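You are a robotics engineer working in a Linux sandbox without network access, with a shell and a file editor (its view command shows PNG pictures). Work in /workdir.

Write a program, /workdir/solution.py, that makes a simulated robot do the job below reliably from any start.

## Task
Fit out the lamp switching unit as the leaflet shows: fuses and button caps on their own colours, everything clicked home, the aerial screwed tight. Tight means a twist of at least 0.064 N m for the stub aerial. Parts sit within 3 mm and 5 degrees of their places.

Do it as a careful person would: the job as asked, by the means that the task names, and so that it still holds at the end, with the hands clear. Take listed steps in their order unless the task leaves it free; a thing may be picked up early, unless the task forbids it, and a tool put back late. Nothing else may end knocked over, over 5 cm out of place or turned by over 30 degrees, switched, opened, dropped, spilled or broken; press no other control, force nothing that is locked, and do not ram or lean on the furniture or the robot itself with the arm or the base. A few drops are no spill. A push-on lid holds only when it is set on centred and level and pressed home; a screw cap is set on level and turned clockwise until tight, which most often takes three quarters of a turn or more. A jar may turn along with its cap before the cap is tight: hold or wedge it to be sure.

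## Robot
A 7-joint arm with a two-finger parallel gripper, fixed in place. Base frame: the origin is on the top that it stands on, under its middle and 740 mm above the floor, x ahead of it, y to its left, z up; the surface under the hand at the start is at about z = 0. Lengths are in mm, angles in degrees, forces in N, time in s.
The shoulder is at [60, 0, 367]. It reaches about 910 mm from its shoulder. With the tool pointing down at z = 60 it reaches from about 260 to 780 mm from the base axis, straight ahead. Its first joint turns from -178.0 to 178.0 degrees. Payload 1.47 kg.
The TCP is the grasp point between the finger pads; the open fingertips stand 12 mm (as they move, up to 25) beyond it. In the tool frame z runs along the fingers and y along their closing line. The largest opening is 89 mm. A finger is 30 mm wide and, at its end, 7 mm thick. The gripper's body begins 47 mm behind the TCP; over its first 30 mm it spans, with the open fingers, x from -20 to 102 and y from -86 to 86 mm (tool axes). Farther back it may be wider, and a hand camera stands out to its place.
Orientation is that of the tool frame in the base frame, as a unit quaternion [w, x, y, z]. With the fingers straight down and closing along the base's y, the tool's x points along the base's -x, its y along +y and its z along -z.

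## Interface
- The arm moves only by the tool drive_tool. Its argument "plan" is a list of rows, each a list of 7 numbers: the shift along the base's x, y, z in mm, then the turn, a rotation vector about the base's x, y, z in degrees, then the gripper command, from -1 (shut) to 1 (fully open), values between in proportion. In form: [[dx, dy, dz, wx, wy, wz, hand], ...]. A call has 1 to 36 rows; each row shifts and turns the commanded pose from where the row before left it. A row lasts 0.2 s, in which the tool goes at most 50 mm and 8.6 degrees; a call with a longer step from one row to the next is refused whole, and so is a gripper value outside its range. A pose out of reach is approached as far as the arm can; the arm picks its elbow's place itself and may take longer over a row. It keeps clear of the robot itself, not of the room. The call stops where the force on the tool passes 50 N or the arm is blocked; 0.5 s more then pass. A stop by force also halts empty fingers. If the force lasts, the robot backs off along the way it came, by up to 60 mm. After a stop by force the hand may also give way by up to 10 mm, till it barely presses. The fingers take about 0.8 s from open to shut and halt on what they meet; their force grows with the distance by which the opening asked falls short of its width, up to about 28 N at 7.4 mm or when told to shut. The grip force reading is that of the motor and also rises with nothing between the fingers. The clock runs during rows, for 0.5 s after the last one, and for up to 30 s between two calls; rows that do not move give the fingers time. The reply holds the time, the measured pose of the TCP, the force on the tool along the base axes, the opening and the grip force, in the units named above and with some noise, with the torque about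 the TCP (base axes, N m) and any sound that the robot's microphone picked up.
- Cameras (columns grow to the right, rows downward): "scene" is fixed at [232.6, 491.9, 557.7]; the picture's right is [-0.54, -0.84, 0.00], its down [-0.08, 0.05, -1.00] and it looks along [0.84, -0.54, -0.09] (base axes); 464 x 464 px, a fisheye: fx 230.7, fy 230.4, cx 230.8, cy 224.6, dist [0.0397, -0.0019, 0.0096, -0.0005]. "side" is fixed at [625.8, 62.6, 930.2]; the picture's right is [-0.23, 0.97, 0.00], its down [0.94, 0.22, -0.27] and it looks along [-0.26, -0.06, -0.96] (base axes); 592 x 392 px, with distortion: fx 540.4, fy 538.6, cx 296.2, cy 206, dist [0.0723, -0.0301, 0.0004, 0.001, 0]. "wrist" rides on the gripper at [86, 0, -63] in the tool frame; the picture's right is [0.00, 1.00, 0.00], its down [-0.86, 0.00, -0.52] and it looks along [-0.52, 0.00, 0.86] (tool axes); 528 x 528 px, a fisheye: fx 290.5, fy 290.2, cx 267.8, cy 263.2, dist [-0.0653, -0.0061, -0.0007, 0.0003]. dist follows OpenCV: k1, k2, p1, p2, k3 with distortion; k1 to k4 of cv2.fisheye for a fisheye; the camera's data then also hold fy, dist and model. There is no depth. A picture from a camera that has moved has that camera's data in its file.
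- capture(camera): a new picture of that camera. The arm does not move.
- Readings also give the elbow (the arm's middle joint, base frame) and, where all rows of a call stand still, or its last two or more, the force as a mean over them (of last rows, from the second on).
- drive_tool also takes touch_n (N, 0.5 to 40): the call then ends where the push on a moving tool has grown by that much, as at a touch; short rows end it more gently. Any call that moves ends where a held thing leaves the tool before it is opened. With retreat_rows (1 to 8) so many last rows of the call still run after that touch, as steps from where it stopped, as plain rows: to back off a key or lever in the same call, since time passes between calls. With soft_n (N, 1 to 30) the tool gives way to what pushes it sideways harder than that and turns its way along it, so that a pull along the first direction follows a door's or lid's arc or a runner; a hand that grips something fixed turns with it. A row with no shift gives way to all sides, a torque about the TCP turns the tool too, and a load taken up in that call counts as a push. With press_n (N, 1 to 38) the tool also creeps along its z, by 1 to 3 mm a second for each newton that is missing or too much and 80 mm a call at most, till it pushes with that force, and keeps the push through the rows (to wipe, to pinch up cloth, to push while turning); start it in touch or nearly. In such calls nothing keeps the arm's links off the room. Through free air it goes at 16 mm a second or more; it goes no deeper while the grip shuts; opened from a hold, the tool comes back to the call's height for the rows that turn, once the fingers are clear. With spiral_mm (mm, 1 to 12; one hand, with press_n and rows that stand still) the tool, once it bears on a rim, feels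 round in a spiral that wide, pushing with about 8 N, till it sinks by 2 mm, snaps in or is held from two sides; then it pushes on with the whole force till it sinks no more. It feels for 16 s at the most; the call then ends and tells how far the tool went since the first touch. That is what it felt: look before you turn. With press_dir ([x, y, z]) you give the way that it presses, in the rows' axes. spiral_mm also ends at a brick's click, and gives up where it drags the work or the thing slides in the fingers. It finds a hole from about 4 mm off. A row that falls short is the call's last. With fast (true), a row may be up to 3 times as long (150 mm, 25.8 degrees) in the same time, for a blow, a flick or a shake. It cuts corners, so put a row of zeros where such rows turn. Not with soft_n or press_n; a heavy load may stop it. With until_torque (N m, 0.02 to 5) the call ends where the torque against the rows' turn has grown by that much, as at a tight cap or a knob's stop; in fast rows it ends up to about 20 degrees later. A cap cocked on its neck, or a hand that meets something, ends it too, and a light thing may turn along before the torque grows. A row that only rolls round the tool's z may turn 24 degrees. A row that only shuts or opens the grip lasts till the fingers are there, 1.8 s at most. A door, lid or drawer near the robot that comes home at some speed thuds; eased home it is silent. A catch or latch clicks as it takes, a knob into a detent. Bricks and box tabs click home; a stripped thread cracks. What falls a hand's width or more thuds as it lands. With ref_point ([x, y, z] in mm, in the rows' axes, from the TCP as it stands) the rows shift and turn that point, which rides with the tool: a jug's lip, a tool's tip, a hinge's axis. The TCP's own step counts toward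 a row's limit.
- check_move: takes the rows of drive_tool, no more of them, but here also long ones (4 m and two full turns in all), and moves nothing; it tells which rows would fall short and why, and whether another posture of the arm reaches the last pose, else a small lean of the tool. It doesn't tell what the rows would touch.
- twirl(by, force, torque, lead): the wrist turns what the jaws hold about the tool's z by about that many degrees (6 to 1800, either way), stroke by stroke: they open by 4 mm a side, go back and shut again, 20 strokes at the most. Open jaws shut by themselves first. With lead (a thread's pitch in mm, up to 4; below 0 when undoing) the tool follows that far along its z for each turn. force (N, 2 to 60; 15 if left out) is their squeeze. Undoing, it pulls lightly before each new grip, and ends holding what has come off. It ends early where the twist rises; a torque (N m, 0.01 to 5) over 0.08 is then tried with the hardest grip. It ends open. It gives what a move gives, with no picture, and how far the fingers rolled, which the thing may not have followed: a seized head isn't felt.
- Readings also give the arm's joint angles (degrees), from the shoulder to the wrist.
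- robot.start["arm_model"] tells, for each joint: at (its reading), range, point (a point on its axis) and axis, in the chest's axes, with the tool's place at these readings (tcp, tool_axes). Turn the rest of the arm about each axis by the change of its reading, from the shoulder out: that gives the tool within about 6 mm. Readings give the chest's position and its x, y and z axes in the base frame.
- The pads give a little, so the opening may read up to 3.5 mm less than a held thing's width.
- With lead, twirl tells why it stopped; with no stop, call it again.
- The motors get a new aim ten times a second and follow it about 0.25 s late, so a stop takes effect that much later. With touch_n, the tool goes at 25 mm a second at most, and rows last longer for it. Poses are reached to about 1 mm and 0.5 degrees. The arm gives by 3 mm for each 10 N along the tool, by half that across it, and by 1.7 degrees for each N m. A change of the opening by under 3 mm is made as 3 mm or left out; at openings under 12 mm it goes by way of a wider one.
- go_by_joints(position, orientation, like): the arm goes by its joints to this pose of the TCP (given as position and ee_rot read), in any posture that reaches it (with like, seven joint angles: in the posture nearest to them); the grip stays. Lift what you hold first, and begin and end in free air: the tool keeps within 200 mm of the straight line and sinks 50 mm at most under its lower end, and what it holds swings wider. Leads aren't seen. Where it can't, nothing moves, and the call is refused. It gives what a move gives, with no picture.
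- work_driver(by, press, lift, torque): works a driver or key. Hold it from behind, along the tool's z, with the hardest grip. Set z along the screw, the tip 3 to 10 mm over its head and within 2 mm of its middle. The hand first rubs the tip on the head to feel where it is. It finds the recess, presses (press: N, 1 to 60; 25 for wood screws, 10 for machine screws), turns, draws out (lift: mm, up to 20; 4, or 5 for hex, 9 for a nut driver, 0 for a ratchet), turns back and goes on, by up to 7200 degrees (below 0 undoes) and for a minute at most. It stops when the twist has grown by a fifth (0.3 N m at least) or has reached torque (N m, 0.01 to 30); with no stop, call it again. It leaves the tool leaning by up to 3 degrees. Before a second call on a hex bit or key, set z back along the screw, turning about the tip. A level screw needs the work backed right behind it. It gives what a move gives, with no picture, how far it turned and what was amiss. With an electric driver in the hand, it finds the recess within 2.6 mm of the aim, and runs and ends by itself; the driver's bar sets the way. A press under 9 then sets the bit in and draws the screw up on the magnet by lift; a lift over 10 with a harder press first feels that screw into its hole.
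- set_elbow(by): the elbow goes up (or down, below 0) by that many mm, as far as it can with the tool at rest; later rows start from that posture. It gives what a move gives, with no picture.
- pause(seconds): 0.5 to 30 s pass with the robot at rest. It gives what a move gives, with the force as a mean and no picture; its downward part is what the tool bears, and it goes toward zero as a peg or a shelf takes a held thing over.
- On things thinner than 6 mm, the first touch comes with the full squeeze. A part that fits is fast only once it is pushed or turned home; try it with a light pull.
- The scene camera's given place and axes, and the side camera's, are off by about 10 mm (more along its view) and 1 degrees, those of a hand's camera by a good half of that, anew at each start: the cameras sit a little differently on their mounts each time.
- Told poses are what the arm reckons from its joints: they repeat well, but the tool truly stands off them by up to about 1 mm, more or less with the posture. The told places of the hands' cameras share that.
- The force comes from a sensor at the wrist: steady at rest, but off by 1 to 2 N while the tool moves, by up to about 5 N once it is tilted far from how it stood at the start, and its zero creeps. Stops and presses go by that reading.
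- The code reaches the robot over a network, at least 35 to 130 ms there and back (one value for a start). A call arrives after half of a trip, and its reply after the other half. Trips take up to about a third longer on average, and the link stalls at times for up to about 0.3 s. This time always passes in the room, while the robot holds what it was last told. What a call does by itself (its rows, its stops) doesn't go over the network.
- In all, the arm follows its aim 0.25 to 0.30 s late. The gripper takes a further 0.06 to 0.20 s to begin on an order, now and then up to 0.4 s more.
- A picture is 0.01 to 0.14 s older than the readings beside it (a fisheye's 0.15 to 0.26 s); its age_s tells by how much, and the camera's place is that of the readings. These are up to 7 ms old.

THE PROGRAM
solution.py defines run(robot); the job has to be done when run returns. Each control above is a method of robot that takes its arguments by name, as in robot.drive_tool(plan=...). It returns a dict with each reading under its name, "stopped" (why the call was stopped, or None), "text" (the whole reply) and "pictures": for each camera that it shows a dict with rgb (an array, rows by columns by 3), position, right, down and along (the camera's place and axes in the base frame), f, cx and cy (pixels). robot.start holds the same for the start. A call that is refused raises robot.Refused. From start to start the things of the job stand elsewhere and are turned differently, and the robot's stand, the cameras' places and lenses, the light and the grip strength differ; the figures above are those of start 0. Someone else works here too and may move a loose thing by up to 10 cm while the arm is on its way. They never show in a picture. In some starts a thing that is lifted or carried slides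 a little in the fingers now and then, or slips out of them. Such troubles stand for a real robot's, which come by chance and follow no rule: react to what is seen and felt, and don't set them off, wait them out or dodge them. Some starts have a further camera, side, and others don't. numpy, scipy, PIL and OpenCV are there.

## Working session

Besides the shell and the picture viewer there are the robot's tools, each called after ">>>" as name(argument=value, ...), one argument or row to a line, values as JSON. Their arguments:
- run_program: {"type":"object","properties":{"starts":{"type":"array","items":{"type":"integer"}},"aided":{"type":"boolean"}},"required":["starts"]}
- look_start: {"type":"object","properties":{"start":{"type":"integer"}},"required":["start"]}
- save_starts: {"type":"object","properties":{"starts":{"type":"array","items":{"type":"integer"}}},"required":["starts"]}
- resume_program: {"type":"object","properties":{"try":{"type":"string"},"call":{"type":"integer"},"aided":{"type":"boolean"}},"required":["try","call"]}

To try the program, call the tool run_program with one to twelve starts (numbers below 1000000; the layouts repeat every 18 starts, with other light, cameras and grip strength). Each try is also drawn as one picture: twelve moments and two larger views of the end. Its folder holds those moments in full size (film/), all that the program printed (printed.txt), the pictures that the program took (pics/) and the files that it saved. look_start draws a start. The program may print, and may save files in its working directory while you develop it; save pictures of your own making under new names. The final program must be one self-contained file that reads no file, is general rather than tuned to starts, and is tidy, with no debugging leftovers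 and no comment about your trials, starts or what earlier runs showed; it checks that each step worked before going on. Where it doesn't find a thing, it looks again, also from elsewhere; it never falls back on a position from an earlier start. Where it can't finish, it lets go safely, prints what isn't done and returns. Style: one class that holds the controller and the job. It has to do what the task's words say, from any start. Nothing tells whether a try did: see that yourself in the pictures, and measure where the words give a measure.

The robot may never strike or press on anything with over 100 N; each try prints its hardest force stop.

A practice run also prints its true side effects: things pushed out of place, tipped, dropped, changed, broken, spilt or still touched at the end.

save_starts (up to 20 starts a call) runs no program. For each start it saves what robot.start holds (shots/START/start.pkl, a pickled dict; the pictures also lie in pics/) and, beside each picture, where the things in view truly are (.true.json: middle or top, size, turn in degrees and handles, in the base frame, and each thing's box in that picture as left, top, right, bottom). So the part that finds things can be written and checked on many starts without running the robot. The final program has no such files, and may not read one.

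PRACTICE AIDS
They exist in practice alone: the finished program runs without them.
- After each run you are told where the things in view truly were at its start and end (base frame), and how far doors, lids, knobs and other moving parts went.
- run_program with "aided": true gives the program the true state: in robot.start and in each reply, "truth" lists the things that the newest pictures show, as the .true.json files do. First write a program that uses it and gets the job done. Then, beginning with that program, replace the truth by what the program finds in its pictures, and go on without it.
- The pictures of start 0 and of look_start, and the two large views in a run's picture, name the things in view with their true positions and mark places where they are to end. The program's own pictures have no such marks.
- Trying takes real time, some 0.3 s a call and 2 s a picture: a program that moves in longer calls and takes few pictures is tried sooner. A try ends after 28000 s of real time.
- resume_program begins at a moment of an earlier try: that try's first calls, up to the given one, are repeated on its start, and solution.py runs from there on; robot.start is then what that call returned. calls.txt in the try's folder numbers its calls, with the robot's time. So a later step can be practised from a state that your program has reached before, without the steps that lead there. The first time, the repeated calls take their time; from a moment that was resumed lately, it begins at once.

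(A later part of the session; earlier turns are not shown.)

```bash
cd /workdir && cat src/dev_tail.py src/b_models.py src/e_grips.py
```

```text
# ======================= development tail: logging only
import pickle, time, traceback, copy
np.set_printoptions(precision=1, suppress=True, linewidth=200)
RESUME = None
STOP_AFTER = None
class Counted:
    def __init__(s, r): s.r, s.n, s.start, s.Refused, s.truth, s.t = r, 0, r.start, r.Refused, [], 0; s.shots = []
    def __getattr__(s, name):
        def call(**k):
            s.n += 1
            try: o = getattr(s.r, name)(**k)
            except s.r.Refused as e:
                print(f'   #{s.n} REFUSED {name}', str(e)[:150]); raise
            s.t = o.get('time_s', s.t)
            if name == 'capture': s.truth = o.get('truth') or []
            odd = [l for l in o['text'].splitlines() if l.startswith(('heard', 'out of', 'stopped', 'fingers rolled', 'strokes')) and 'as much as was asked' not in l]
            if odd: print(f'   #{s.n} {name}', ' | '.join(odd)[:260])
            if name == 'go_by_joints' and abs(np.array(o['joint angles']) - k['like']).max() > 15: print(f'   #{s.n} POSTURE', np.array(k['like']), o['joint angles'])
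            return o
        return call
def six(F): return np.r_[F[:3, 3], Rotation.from_matrix(F[:3, :3]).as_rotvec(degrees=True)]
def ang(T): return f'{T[:3,3].round()} h{bearing(np.cross(T[:3,1],-Z)):.0f} t{np.degrees(np.arctan2(T[2,0],-T[2,2])):.0f}'
def brief(p): return f'{p.colour[:3]}{p.kind[:3]}{middle_of(p).round(1)} up{p.frame[2,:3]} m{p.match:.2f} s{getattr(p,"support",0):.2f}'
_standing, _refine = standing_height, refine
class Dev(Fitter):
    def say(s, *a): print(f'#{s.robot.n} t{s.robot.t:.0f}/{time.time()-s.t0:.0f}', *a, flush=True)
    def near_truth(s, place, r=25):
        return [(t['name'], t['centre'], t.get('yaw'), t.get('tilt')) for t in s.robot.truth if length(np.array(t['centre']) - place) < r and 'unit' not in t['name']]
    def photograph(s):
        v = super().photograph(); v.number = len(s.shots) + 1
        s.shots.append(dict(call=s.robot.n, tool=s.tool, gap=s.gap, truth=s.robot.truth, unit=s.unit and s.unit.frame, held=s.held and (s.held.kind, s.held.colour, s.held.hold),
                            rises=[x.rise for x in s.seats], mount=s.mount, balance=s.balance, leaflet=s.leaflet and s.leaflet.frame))
        pickle.dump(s.shots, open('shots.pkl', 'wb'))
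        return v
    def study(s, views):
        s.say('survey', len(views), 'unit', six(s.unit.frame)[[0, 1, 5]], 'leaflet', six(s.leaflet.frame)[[0, 1, 5]])
        super().study(views)
        s.say('study', s.printed, 'mount', six(s.mount).round(2).tolist(), 'unit', six(s.unit.frame), 'leaflet', six(s.leaflet.frame)[[0, 1, 5]])
        print('     ', ' | '.join(brief(p) for p in s.loose))
    def advance(s, seat):
        st = {k: v for k, v in s.__dict__.items() if k not in ('robot', 'shots')}
        st['loose'] = [Record(**{k: v for k, v in p.__dict__.items() if k != 'views'}) for p in s.loose]
        if s.save: pickle.dump(st, open(f'state_{s.robot.n}.pkl', 'wb'))
        try: super().advance(seat)
        except ValueError: print(traceback.format_exc()); raise
        if STOP_AFTER and STOP_AFTER(s, seat): raise SystemExit
    def search(s):
        n = len(s.hints); super().search(); s.say('search', 'hint' if n else 'sweep', f'pic{len(s.shots)}', ang(s.tool))
    def take_stock(s, views, wanted=None):
        f = super().take_stock(views, wanted)
        if len(views) == 1: print(f'      pic{len(s.shots)} stock:', ' | '.join(brief(p) for p in f))
        return f
    def find(s, seat):
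        p = super().find(seat); s.say('FOUND', brief(p), 'propped' * bool(s.props_of(p)), s.near_truth(middle_of(p))); return p
    def pick(s, part, way):
        s.say(f'pick pic{len(s.shots)}', brief(part), 'direct' if way.held.chances else 'CARRY', ang(way.path[-1]), f'gap{way.gaps[0]:.0f} q', s.joints.round())
        planned = way.held.hold
        super().pick(part, way)
        print('      gap', s.gap, 'hold-planned', six(s.held.hold @ inverse(planned))[3:], s.held.hold[:3, 3] - planned[:3, 3])
    def put_down(s, seat):
        super().put_down(seat); s.say('put down', brief(s.loose[-1]))
    def sees_unit(s, view, about=BOARD * Z):
        a = s.unit.frame; ok = super().sees_unit(view, about)
        print(f'      pic{len(s.shots)} unit', ok, f'sup{s.last_support[0]:.2f} agree{agreement(view[-1:], s.unit):.2f}', carry(inverse(a) @ s.unit.frame, about) - about, f'{six(inverse(a) @ s.unit.frame)[5]:.2f}')
        return ok
    def follow_unit(s):
        super().follow_unit(); s.say('follow unit', six(s.unit.frame)[[0, 1, 5]])
    def slipped(s, view):
        part = view.load[0]; a = part.frame; r = super().slipped(view)
        print(f'      inhand sup{s.last_support[0]:.2f} shift', (part.frame - a)[:3, 3] @ view.camera[:3, :2], r, 'mid', middle_of(s.in_hand()[0]), s.near_truth(middle_of(part), 14))
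        return r
    def bear_down(s, limit):
        tr = []; z0 = s.tool[:3, 3]
        try:
            for load in super().bear_down(limit):
                tr.append(f'{z0[2]-s.tool[2,3]:.1f}:{load:.1f}'); yield load
        finally:
            ax = s.unit.frame[:3, :3]; print('      push', ' '.join(tr), 'side', ((s.tool[:3, 3] - z0) @ ax)[:2], 'F', ((s.force - s.zero) @ ax)[:2])
    def insert(s, seat, way):
        s.say('insert', seat.colour, seat.kind, ang(way.path[2]), 'lean', (inverse(s.unit.frame) @ way.path[2])[:2, 2], 'short', way.short, 'q', s.joints.round())
        super().insert(seat, way)
    def press(s, seat):
        s.say('PRESS', seat.colour, seat.kind); super().press(seat)
    def gauge(s, seat, view=None):
        try: super().gauge(seat, view)
        finally: s.say(f'gauge pic{len(s.shots)}', seat.colour, seat.kind, 'rise', seat.rise and round(seat.rise, 1), 'fast', seat.fast, s.scores, s.near_truth(s.home_of(seat)[:3, 3] + 15 * Z, 22))
def refine(*a, **k):
    r = _refine(*a, **k); Dev.last_support[0] = r; return r
_showing = showing
def showing(view, part, others):
    r = _showing(view, part, others); Dev.scores.append(f'{Dev.last_support[0]:.2f}*{r:.2f}'); return r
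def standing_height(*a):
    Dev.scores.clear(); return _standing(*a)
Dev.last_support, Dev.scores = [0], []
def run(robot):
    r = Counted(robot)
    if RESUME:
        f = Dev.__new__(Dev); f.__dict__.update(pickle.load(open(RESUME, 'rb'))); f.robot = r; r.n = int(RESUME.split('_')[-1][:-4]); f.heed(robot.start)
        f.survey = lambda: None; f.study = lambda v: None
    else: f = Dev(r)
    f.t0, f.shots, f.save = time.time(), [], True
    if RESUME:
        f.save = False
    try: f.work()
    except SystemExit: pass
    except Exception: print(traceback.format_exc())
    f.say('END', [(x.kind[0], x.rise and round(x.rise, 1)) for x in f.seats])


# ---------------------------------------------------------------- what things look like

FUSE_COLOURS = ('purple', 'red', 'yellow')
CAP_COLOURS = ('blue', 'white', 'orange')
COLUMNS = (-82.0, -24.0, 34.0)
FUSE_ROW, CAP_ROW, RELAY_ROW = -9.0, -45.0, 32.0
RADIO_AT, JACK_AT = (88.0, -25.0), (88.0, 45.0)
BOARD = 8.0

# Per kind of part: the height of its underside when home and as it first meets its socket; how
# much of it the fingers leave free, and what may be added to that; their height over the bench
# and their lean where it is picked up lying; how far short of home it may be let go, and at what
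# cost; the depth at which it has to resist; the push that it is given while held.
FITS = dict(
    fuse=Record(home=7.6, mouth=17.5, free=16.0, spare=(0,), lift=0.7, lean=31,
                shorts=((0, 0), (2.8, 6), (4.2, 10)), firm=4.2, push=18),
    cap=Record(home=14.5, mouth=20.0, free=4.0, spare=(0, 1.5, 4), lift=2.0, lean=33,
               shorts=((0, 0), (1.5, 3)), firm=np.inf, push=15),
    relay=Record(home=7.8, mouth=15.3, free=22.5, spare=(0, 1.5, 4), lift=2.5, lean=37,
                 shorts=((0, 0), (3.5, 3)), firm=np.inf, push=20),
    radio=Record(home=8.0, mouth=13.3, free=3.5, spare=(0, 1.5), lift=2.0, lean=33,
                 shorts=((0, 0), (1.6, 3)), firm=np.inf, push=22),
    aerial=Record(home=14.4, mouth=21.5, free=15.5, spare=(0, 1.5, 4), lift=2.5, lean=37,
                  shorts=((3.1, 0),), firm=np.inf, push=7))
ROUND, TOPPLING = ('cap', 'aerial'), ('fuse', 'aerial')


@lru_cache(maxsize=None)
def part_shape(kind, colour):
    """A part upright as it is fitted, the origin in the middle of its underside."""
    if kind == 'fuse':
        solids = [block(colour, 19, 5.1, 6.8, 19.5)]
        solids += [block('metal', 5.1, 0.8, 0, 6.8, (side * 4.7, 0)) for side in (-1, 1)]
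    elif kind == 'cap':
        solids = [drum(colour, 20, 0, 13, sides=32)]
    elif kind == 'relay':
        solids = [block('black', 28, 21, 0, 8.5), block('blue', 28, 21, 8.5, 35)]
    elif kind == 'radio':
        solids = [block('black', 19.5, 31.5, 0, 7), block('red', 24, 40, 7, 8.6),
                  block('metal', 15.4, 16, 8.6, 12, (0, 6.5)),
                  block('black', 7.3, 7.3, 8.6, 9.6, (0, -10.4))]
    elif kind == 'rack':
        solids = [block('rack', 150, 26, 0, 3)]
        solids += [block('rack', 24.7, 10.7, 3, 13, (x, 0)) for x in (-46, 0, 46)]
    else:
        solids = [drum('brass', 14, 0, 9), drum('black', 12.8, 9, 25, taper=0.96),
                  drum('black', 12.3, 25, 52, taper=0.65), drum('black', 8, 52, 54, taper=0.7)]
    return shape(solids, dict(relay=3, radio=2.5, rack=4).get(kind, 1.8))


@lru_cache(maxsize=None)
def unit_shape(pads=('other',) * 3, discs=('other',) * 3, fitted=()):
    """The unit, its x axis toward the radio's end, with any printed colours and fitted parts."""
    solids = [block('green', 234, 150, 0, BOARD)]
    for side in (-1, 1):
        solids += [block('grey', 243, 2.5, 0, 13.2, (0, side * 78.25)),
                   block('grey', 2.5, 159, 0, 13.2, (side * 120.25, 0)),
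                   block('other', 238, 2, 0, BOARD, (0, side * 76)),
                   block('other', 2, 154, 0, BOARD, (side * 118, 0)),
                   block('other', 18, 27, 0, 3, (side * 131, 0))]
    for x, pad, disc in zip(COLUMNS, pads, discs):
        solids += [block(pad, 36, 16.1, BOARD, BOARD + 0.4, (x, FUSE_ROW)),
                   drum(disc, 29.8, BOARD, BOARD + 0.4, (x, CAP_ROW), sides=32),
                   block('socket', 24.7, 10.4, BOARD, 17.5, (x, FUSE_ROW)),
                   block('socket', 33.3, 26.1, BOARD, 15.2, (x, RELAY_ROW)),
                   block('socket', 13.2, 13.2, BOARD, 14.3, (x, CAP_ROW)),
                   drum('other', 7, 14.3, 20, (x, CAP_ROW), sides=8),
                   block('other', 22, 10, BOARD, 20, (x, 65.5)),
                   block('other', 50, 9, BOARD, BOARD + 0.1, (x, -67.5))]
    solids += [block('socket', 24.8, 36.5, BOARD, 13.3, RADIO_AT),
               drum('other', 10, BOARD, 11, JACK_AT, sides=6),
               drum('brass', 6.2, 11, 19.5, JACK_AT, sides=12)]
    for kind, colour, place in fitted:
        solids += [moved(solid, pose(place=place)) for solid in part_shape(kind, colour).solids]
    return shape(solids, 6.0)


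def seats_of(pads, discs):
    """The unit's seats in the leaflet's order; rise is how far a part in one stands above home."""
    rows = (('fuse', pads, FUSE_ROW), ('cap', discs, CAP_ROW), ('relay', ['blue'] * 3, RELAY_ROW))
    seats = [(kind, colour, (x, y)) for kind, colours, y in rows
             for colour, x in zip(colours, COLUMNS)]
    seats += [('radio', 'red', RADIO_AT), ('aerial', 'brass', JACK_AT)]
    return [Record(kind=kind, colour=colour, form=part_shape(kind, colour), rise=None, fast=False,
                   place=at + (FITS[kind].home,), doubted=[]) for kind, colour, at in seats]


def is_filled(seat):
    return seat.fast and seat.rise < 2.5


def fingertip(gap):
    """How far the fingertips stand beyond the TCP at an opening."""
    return np.sqrt(55 ** 2 - (gap / 2 - 9) ** 2) - 30.04


def finger_solids(gap):
    solids = []
    for side in (-1, 1):
        for material, half, corner, ys, (front, back) in (
                ('finger', 15, 2, (0, 2), (1.2, 32)), ('finger', 16, 2.3, (2, 7), (0.2, 32)),
                ('finger', 8, 0.1, (7, 13.8), (11, 40)), ('other', 15, 0.1, (0, 22), (32, 60)),
                ('other', 11, 0.1, (0, 43), (48, 85))):
            tip, root = fingertip(gap) - front, fingertip(gap) - back
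            profile = [(half, root), (half, tip - corner), (half - corner, tip),
                       (corner - half, tip), (-half, tip - corner), (-half, root)]
            solids.append(moved(prism(material, profile, *sorted(side * (gap / 2 + np.array(ys)))),
                                pose(spin(X, 90))))
    return solids


BODY_SOLIDS = [span('other', (-32, 33), (-56, 56), (-150, -45)),
               span('other', (-61, -32), (-28, 28), (-125, -81)),
               span('other', (33, 80), (-18, 18), (-150, -85)),
               moved(block('other', 24, 32, -33, 0),
                     pose(spin(Y, -31.2), (86, 0, -70)))]
STAND = shape([span('other', (-135, 138), (-130, 220), (58, 100)),
               span('other', (-135, 110), (-110, 200), (0, 58)),
               drum('other', 220, 100, 150, sides=12),
               drum('other', 150, 100, 430, (60, 0), sides=12)], 100)
LEAFLET, LEAFLET_FACE = (
    shape([moved(prism(material, profile, -half, half), pose(np.array([Y, Z, X]).T))], 30)
    for material, profile, half in (('other', [(-100, 0), (102, 0), (54, 273)], 215),
                                    ('white', [(-94, 2), (-93, 2), (56, 266)], 210)))


@lru_cache(maxsize=None)
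def hand_points(gap):
    """Surface points of the fingers and of the rest of the hand, in the tool's frame."""
    solids = finger_solids(gap)
    return (outline_points([s for s in solids if s[0] == 'finger'], 4),
            outline_points([s for s in solids if s[0] == 'other'] + BODY_SOLIDS, 14))


@lru_cache(maxsize=None)
def hand_shape(gap):
    return shape(finger_solids(gap) + BODY_SOLIDS[:1], 40)


# ---------------------------------------------------------------- ways to hold a part

def lowest(tool, gap):
    """The height of the fingers' lowest corner."""
    return carry(tool, fingertip_corners(round(gap, 1)))[:, 2].min()


@lru_cache(maxsize=None)
def fingertip_corners(gap):
    return np.vstack([corners for material, corners in finger_solids(gap) if material == 'finger'])


def underside(part):
    return carry(part.frame, part.form.corners)[:, 2].min()


def closing_axes(part):
    """Level lines, in a part's own axes, along which the fingers can close on it."""
    up = part.frame[2, :3]
    if part.kind not in ROUND:
        axes = [X, Y, Z]
    elif abs(up[2]) > 0.7:
        axes = [toward(angle) for angle in range(0, 180, 20)]
    else:
        axes = [unit_length(np.cross(Z, up))] + [Z] * (part.kind == 'cap')
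    return [side * axis for axis in axes for side in (1, -1) if abs(axis @ up) < 0.4]


def width_along(part, axis):
    return 12.8 if part.kind == 'aerial' else float(np.ptp(part.form.corners @ axis))


def awkwardness(tool):
    """A cost that grows as the tool turns away from the arm's easiest way to hold it."""
    return length(turn_between(pose(facing(bearing(tool[:3, 3]), 10)), tool)) / 150


def grip(part, tool, axis, cost):
    """Ways to come at a grip, with the fingers well open and barely so."""
    width = width_along(part, axis)
    rise = unit_length(0.7 * Z - tool[:3, 2])
    back = max(55, (62 - lowest(tool, width)) / rise[2])
    path = [shifted(tool, rise * share * back + 4 * Z) for share in (1, 0.6, 0.3, 0.1, 0)] + [tool]
    held = Record(kind=part.kind, colour=part.colour, form=part.form, width=width, axis=axis,
                  hold=settled(inverse(tool) @ part.frame, axis, part), chances=0)
    return [Record(path=path, gaps=[width + play], held=held, cost=cost + extra + awkwardness(tool))
            for play, extra in ((12, 0), (5, 1.5))]


def fitting_grips(part):
    """Grips on a part as it lies in which it can go straight to its socket."""
    fit, up, found = FITS[part.kind], part.frame[2, :3], []
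    standing = up[2] > 0.9
    leans = (0, 15, -15, 30, -30) if standing else (fit.lean, fit.lean - 3)
    for axis, lean, extra in itertools.product(closing_axes(part), leans, fit.spare):
        side = np.cross(Z, axis)
        if not (standing or side @ up > 0.8) or (part.kind == 'radio' and axis @ X):
            continue
        along = -np.cos(np.radians(lean)) * Z - np.sin(np.radians(lean)) * side
        width = width_along(part, axis)
        tool = part.frame @ pose(np.array([np.cross(axis, along), axis, along]).T,
                                 (fit.free + extra) * Z - fingertip(width) * along)
        short = underside(part) + fit.lift - lowest(tool, width)
        tool = shifted(tool, max(short, 0) * Z if standing else tool[:3, 0] * short / tool[2, 0])
        if pad_cover(part, tool, axis) > 4:
            found += grip(part, tool, axis, abs(lean - leans[0]) / 12 + extra / 2)
    return found


def carrying_grips(part):
    """All grips on a part as it lies that will do to carry it somewhere better."""
    found, middle = [], middle_of(part)
    if part.kind == 'aerial':
        middle = carry(part.frame, 20 * Z)
    for axis, tilt, shift, lift in itertools.product(
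            closing_axes(part), range(-36, 61, 12), range(-20, 21, 4), (0.8, 4)):
        axes = facing(bearing(part.frame[:3, :3] @ axis) + 90, tilt)
        width = width_along(part, axis)
        tool = pose(axes, middle - fingertip(width) * axes[:, 2] + shift * axes[:, 0])
        tool = shifted(tool, (underside(part) + lift - lowest(tool, width)) * Z)
        cover = pad_cover(part, tool, axis)
        if cover > 3:
            off_middle = max(0, abs(carry(inverse(tool), middle)[0]) - 8)
            found += grip(part, tool, axis, 20 / cover + off_middle / 8 + abs(tilt - 10) / 60
                          + 1.5 * abs(axis[2]))
    return found


def pad_cover(part, tool, axis):
    """The area of the part's flanks, in mm2, that lies under the less covered of the pads."""
    points, areas = skin(part.kind, part.colour)
    width, across = width_along(part, axis), points @ axis
    x, _, z = carry(inverse(tool) @ part.frame, points).T
    under = (abs(x) < 14.5) & (z < fingertip(width) - 1)
    middle = (across.min() + across.max()) / 2
    return min(areas[under & (side * (across - middle) > width / 2 - 1.2)].sum() for side in (1, -1))


@lru_cache(maxsize=None)
def skin(kind, colour):
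    form = shape(part_shape(kind, colour).solids, 0.9)
    return form.points, form.areas


def settled(hold, axis, part):
    """A part's pose in the hand once the pads have squared and centred it."""
    along = hold[:3, :3] @ axis
    square = Rotation.align_vectors([Y * np.sign(along[1])], [along])[0].as_matrix()
    middle = middle_of(Record(form=part.form, frame=hold))
    return pose(square, middle * [1, 0, 1]) @ pose(place=-middle) @ hold


def seatings(held, home):
    """Ways to bring a held part down toward its home, which is a frame in the room."""
    fit, found = FITS[held.kind], []
    angles = range(0, 360, 15) if held.kind in ROUND else range(0, 360, 180)
    travel = fit.mouth - fit.home
    for angle in angles[:1] if held.kind == 'radio' else angles:
        tool = home @ pose(spin(Z, angle)) @ inverse(held.hold)
        top = max(travel + 40, 70 - lowest(tool, held.width))
        for short, extra in fit.shorts:
            found.append(Record(
                path=[shifted(tool, rise * Z) for rise in (top, top / 2, travel, short)],
                gaps=[held.width, held.width + 7], short=short,
                cost=awkwardness(tool) + extra))
    return found


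def stances(held):
    """The directions, in a held part's own axes, that may point up when it is put down."""
    first = X if abs(held.axis[2]) > 0.5 else Z
    ups = [side * axis for axis in (first, np.cross(first, held.axis)) for side in (1, -1)]
    return [up for up in ups if up[2] > -0.5 and (up[2] < 0.5 or held.kind not in TOPPLING)]


def layings(held, spot):
    """Ways to put a held part down at a spot on the bench, each with the part as it then lies."""
    found = []
    for up, heading in itertools.product(stances(held), range(0, 360, 30)):
        x, _, z = held.hold[:3, :3] @ up
        tool = pose(facing(heading, np.degrees(np.arctan2(x, -z))))
        part = Record(kind=held.kind, colour=held.colour, form=held.form, frame=tool @ held.hold)
        shift = spot - middle_of(part) * [1, 1, 0] - underside(part) * Z
        tool, part.frame = shifted(tool, shift), shifted(part.frame, shift)
        drop = max(0.0, 0.6 - lowest(tool, held.width))
        if drop < 6 and z < -0.3:
            unsteady = 3 * abs(up[0]) if held.kind == 'fuse' else -2 * up[2]
            found.append(Record(
                path=[shifted(tool, (drop + rise) * Z) for rise in (70, 35, 12, 0)], part=part,
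                gaps=[held.width, held.width + 14],
                cost=drop / 2 + unsteady))
    return found


def downward_ways(place, headings, gap, rise):
    """Ways to bring the fingertips straight down to a place."""
    tools = [pose(facing(heading, 0), place + fingertip(gap) * Z) for heading in headings]
    return [Record(path=[shifted(tool, share * rise * Z) for share in (1, 0.5, 0.1, 0)],
                   gaps=[gap], cost=awkwardness(tool)) for tool in tools]
```

>>> run_program(
  starts=[0,2],
  aided=true,
)

```text
start 0: the program ran to its end; ended at 2175 s after 1275 calls; force stops 0; side effects: none; picture: runs/028_start0/film.png
truly, at the start (base frame, mm): lamp switching unit middle [313.0, -137.0, 11.0], turned 47.0 degrees; relay middle [238.0, -36.0, 11.0], turned -134.0 degrees; relay middle [305.0, 128.0, 11.0], turned 77.0 degrees; relay middle [560.0, -147.0, 11.0], turned -13.0 degrees; purple fuse middle [510.0, -110.0, 3.0], turned -44.0 degrees; red fuse middle [564.0, -232.0, 3.0], turned 79.0 degrees; yellow fuse middle [504.0, -34.0, 3.0], turned 89.0 degrees; blue button cap middle [384.0, 74.0, 7.0], turned 19.0 degrees; white button cap middle [220.0, 73.0, 7.0], turned -3.0 degrees; orange button cap middle [248.0, 200.0, 7.0], turned -37.0 degrees; radio board middle [665.0, -149.0, 6.0], turned -42.0 degrees; stub aerial middle [502.0, -254.0, 6.0], turned -106.0 degrees; leaflet middle [649.0, 115.0, 133.0], turned -57.0 degrees
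truly, at the end (base frame, mm): lamp switching unit middle [312.0, -137.0, 11.0], turned 48.0 degrees; relay middle [312.0, -90.0, 26.0], turned -133.0 degrees; relay middle [233.0, -176.0, 26.0], turned -133.0 degrees; relay middle [272.0, -133.0, 26.0], turned -133.0 degrees; purple fuse middle [263.0, -203.0, 18.0], turned -132.0 degrees; red fuse middle [303.0, -161.0, 18.0], turned -132.0 degrees; yellow fuse middle [342.0, -118.0, 18.0], turned -132.0 degrees; blue button cap middle [400.0, -280.0, 7.0], turned -169.0 degrees; white button cap middle [329.0, -185.0, 21.0], turned -67.0 degrees; orange button cap middle [368.0, -142.0, 21.0], turned -102.0 degrees; radio board middle [390.0, -89.0, 14.0], turned 47.0 degrees; stub aerial middle [338.0, -42.0, 41.0], turned -10.0 degrees
  2.1 -0. ] -0.62
      pic161 unit True sup0.73 agree0.37 [ 0.3 -0.4  0.4] 0.01
      inhand sup0.22 shift [ 0.7 -0.7] True mid [ 289.  -227.7   32.3] [('blue button cap', [289.0, -228.0, 32.0], -158.0, 0)]
blue cap: it has shifted in the fingers
      pic162 unit True sup0.81 agree0.41 [ 0.4 -0.6 -0.5] -0.20
#1201 t2021/2607 follow unit [ 312.1 -136.7   47.5]
#1208 t2045/2641 put down blucap[ 400.  -280.     6.5] up[-0. -0.  1.] m1.00 s0.00
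      pic164 stock: blucap[ 400.2 -279.5    6.5] up[ 0. -0.  1.] m0.70 s0.75
#1212 t2049/2646 FOUND blucap[ 400.2 -279.5    6.5] up[ 0. -0.  1.] m0.70 s0.75  [('blue button cap', [400.0, -280.0, 7.0], -176.0, 0)]
#1215 t2056/2656 pick pic165 blucap[ 399.2 -279.7    6.5] up[ 0. -0.  1.] m0.70 s0.54 direct [ 399. -280.   29.] h-43 t0 gap32 q [-38.  22.  -2. 135.   2.  24.  -0.]
      gap 20.0 hold-planned [ 0.  0. -0.] [ 0.4 -0.   0. ]
      pic166 unit True sup0.78 agree0.35 [0.  0.8 0.4] 0.20
      pic167 unit True sup0.74 agree0.36 [-0.1 -0.3 -0.1] -0.07
      inhand sup0.25 shift [ 0.6 -1.2] True mid [ 288.7 -226.3   31.9] [('blue button cap', [289.0, -227.0, 32.0], -170.0, 0)]
blue cap: it has shifted in the fingers
      pic168 unit True sup0.82 agree0.40 [-0.1 -0.9 -0.4] -0.12
#1234 t2084/2684 follow unit [ 312.  -137.    47.5]
#1241 t2112/2722 put down blucap[ 400.  -280.     6.5] up[0. 0. 1.] m1.00 s0.00
      pic170 stock: blucap[ 401.  -280.1    6.5] up[ 0. -0.  1.] m0.69 s0.76
#1245 t2116/2726 FOUND blucap[ 401.  -280.1    6.5] up[ 0. -0.  1.] m0.69 s0.76  [('blue button cap', [400.0, -280.0, 7.0], -163.0, 0)]
#1248 t2122/2734 pick pic171 blucap[ 399.8 -280.2    6.5] up[ 0. -0.  1.] m0.69 s0.50 direct [ 400. -280.   29.] h-24 t0 gap32 q [-39.  22.  -0. 135.   0.  24. -14.]
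      gap 20.0 hold-planned [-0.   0.2 -0. ] [ 0.  -0.  -0.6]
      pic172 unit True sup0.78 agree0.35 [-0.1  0.2  0.5] 0.17
      pic173 unit True sup0.74 agree0.37 [-0.   0.1 -0. ] -0.02
      inhand sup0.18 shift [ 0.6 -0.9] True mid [ 289.6 -227.7   32.2] [('blue button cap', [290.0, -228.0, 32.0], -176.0, 0)]
blue cap: it has shifted in the fingers
      pic174 unit True sup0.81 agree0.40 [ 1.  -0.8 -0.6] 0.13
#1267 t2149/2764 follow unit [ 312.7 -136.6   47.8]
#1274 t2174/2797 put down blucap[ 400.  -280.     6.5] up[-0.  0.  1.] m1.00 s0.00
Not done: the blue cap is not fitted
#1275 t2175/2798 END [('f', 0.2), ('f', 0.4), ('f', 0.5), ('c', None), ('c', 0.9), ('c', -1.6), ('r', 0.1), ('r', -0.1), ('r', -0.3), ('r', 0.7), ('a', 1.5)]

start 2: the program ran to its end; ended at 3809 s after 2479 calls; force stops 0; side effects: none; picture: runs/028_start2/film.png
truly, at the start (base frame, mm): lamp switching unit middle [352.0, -267.0, 11.0], turned -130.0 degrees; relay middle [354.0, 97.0, 11.0], turned -40.0 degrees; relay middle [274.0, -98.0, 11.0], turned -170.0 degrees; relay middle [219.0, -4.0, 11.0], turned 35.0 degrees; purple fuse middle [510.0, -366.0, 3.0], turned 26.0 degrees; red fuse middle [484.0, -305.0, 3.0], turned 18.0 degrees; yellow fuse middle [696.0, -337.0, 3.0], turned 80.0 degrees; blue button cap middle [160.0, -145.0, 7.0], turned 170.0 degrees; white button cap middle [295.0, 18.0, 7.0], turned 59.0 degrees; orange button cap middle [343.0, -19.0, 7.0], turned -120.0 degrees; radio board middle [516.0, -482.0, 6.0], turned -84.0 degrees; stub aerial middle [572.0, -304.0, 6.0], turned 152.0 degrees
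truly, at the end (base frame, mm): lamp switching unit middle [353.0, -268.0, 11.0], turned -131.0 degrees; relay middle [431.0, -227.0, 26.0], turned -131.0 degrees; relay middle [355.0, -314.0, 26.0], turned -132.0 degrees; relay middle [393.0, -270.0, 26.0], turned -131.0 degrees; purple fuse middle [400.0, -200.0, 18.0], turned 49.0 degrees; red fuse middle [362.0, -244.0, 18.0], turned -132.0 degrees; yellow fuse middle [324.0, -287.0, 18.0], turned -131.0 degrees; blue button cap middle [180.0, -381.0, 7.0], turned 154.0 degrees; white button cap middle [335.0, -220.0, 21.0], turned 23.0 degrees; orange button cap middle [297.0, -264.0, 21.0], turned -147.0 degrees; radio board middle [277.0, -317.0, 14.0], turned -131.0 degrees; stub aerial middle [329.0, -363.0, 41.0], turned -76.0 degrees
truly, parts that move: bench meter range knob turns from 0 (shut) to 180 (open) degrees: 0 at the start, 0 to 0 on the way, 0 at the end
e0.42 [-0.  -0.4 -0.3] 0.17
      pic245 unit True sup0.72 agree0.41 [ 0.  -0.1  0.2] 0.01
      inhand sup0.18 shift [0.3 1.7] True mid [ 372.2 -176.4   32.2] [('blue button cap', [372.0, -177.0, 32.0], 179.0, 0)]
blue cap: it has shifted in the fingers
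      pic246 unit True sup0.78 agree0.39 [-0.5  0.4  0.2] -0.17
#2405 t3659/4930 follow unit [ 353.2 -267.5 -131.2]
#2412 t3685/4972 put down blucap[ 180.  -380.     6.5] up[-0.  0.  1.] m1.00 s0.00
      pic248 stock: blucap[ 179.9 -381.2    6.5] up[ 0. -0.  1.] m0.73 s0.76
#2416 t3689/4977 FOUND blucap[ 179.9 -381.2    6.5] up[ 0. -0.  1.] m0.73 s0.76  [('blue button cap', [180.0, -381.0, 7.0], 145.0, 0)]
#2419 t3695/4987 pick pic249 blucap[ 179.7 -380.4    6.5] up[ 0. -0.  1.] m0.73 s0.56 direct [ 180. -380.   29.] h-56 t0 gap32 q [-71.  17.  -1. 143.   1.  20. -18.]
      gap 20.1 hold-planned [ 0.  -0.1 -0. ] [ 0.3 -0.   0.5]
      pic250 unit True sup0.76 agree0.41 [-0.5 -1.  -0.5] 0.16
      pic251 unit True sup0.60 agree0.39 [ 0.8  0.  -0.7] -0.00
      inhand sup0.17 shift [0.  0.7] True mid [ 372.4 -175.4   32.5] [('blue button cap', [373.0, -176.0, 33.0], 180.0, 0)]
blue cap: it has shifted in the fingers
      pic252 unit True sup0.76 agree0.38 [0.  0.1 0.8] -0.14
#2438 t3722/5020 follow unit [ 352.6 -267.2 -131.2]
#2445 t3747/5058 put down blucap[ 180.  -380.     6.5] up[0. 0. 1.] m1.00 s0.00
      pic254 stock: blucap[ 180.7 -380.8    6.5] up[-0.  0.  1.] m0.73 s0.75
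#2449 t3751/5063 FOUND blucap[ 180.7 -380.8    6.5] up[-0.  0.  1.] m0.73 s0.75  [('blue button cap', [180.0, -380.0, 7.0], 141.0, 0)]
#2452 t3757/5071 pick pic255 blucap[ 180.5 -379.7    6.5] up[-0.  0.  1.] m0.73 s0.61 direct [ 180. -380.   29.] h-74 t0 gap32 q [-71.  17.  -1. 143.   1.  20.   2.]
      gap 19.5 hold-planned [0.  0.4 0. ] [ 0.  -0.   1.1]
      pic256 unit True sup0.77 agree0.42 [ 0.3  0.3 -0.1] 0.18
      pic257 unit True sup0.68 agree0.41 [-0.1 -0.2 -0. ] -0.11
      inhand sup0.19 shift [0.  1.5] True mid [ 372.6 -176.2   31.4] [('blue button cap', [373.0, -176.0, 31.0], -171.0, 0)]
blue cap: it has shifted in the fingers
      pic258 unit True sup0.78 agree0.39 [-0.3  0.3  0.5] -0.11
#2471 t3784/5103 follow unit [ 353.1 -267.4 -131.3]
#2478 t3808/5138 put down blucap[ 180.  -380.     6.5] up[ 0. -0.  1.] m1.00 s0.00
Not done: the blue cap is not fitted
#2479 t3809/5140 END [('f', 0.5), ('f', 0.5), ('f', 0.6), ('c', None), ('c', 2.0), ('c', 2.2), ('r', 1.5), ('r', -0.3), ('r', -0.4), ('r', 0.1), ('a', 1.8)]
```

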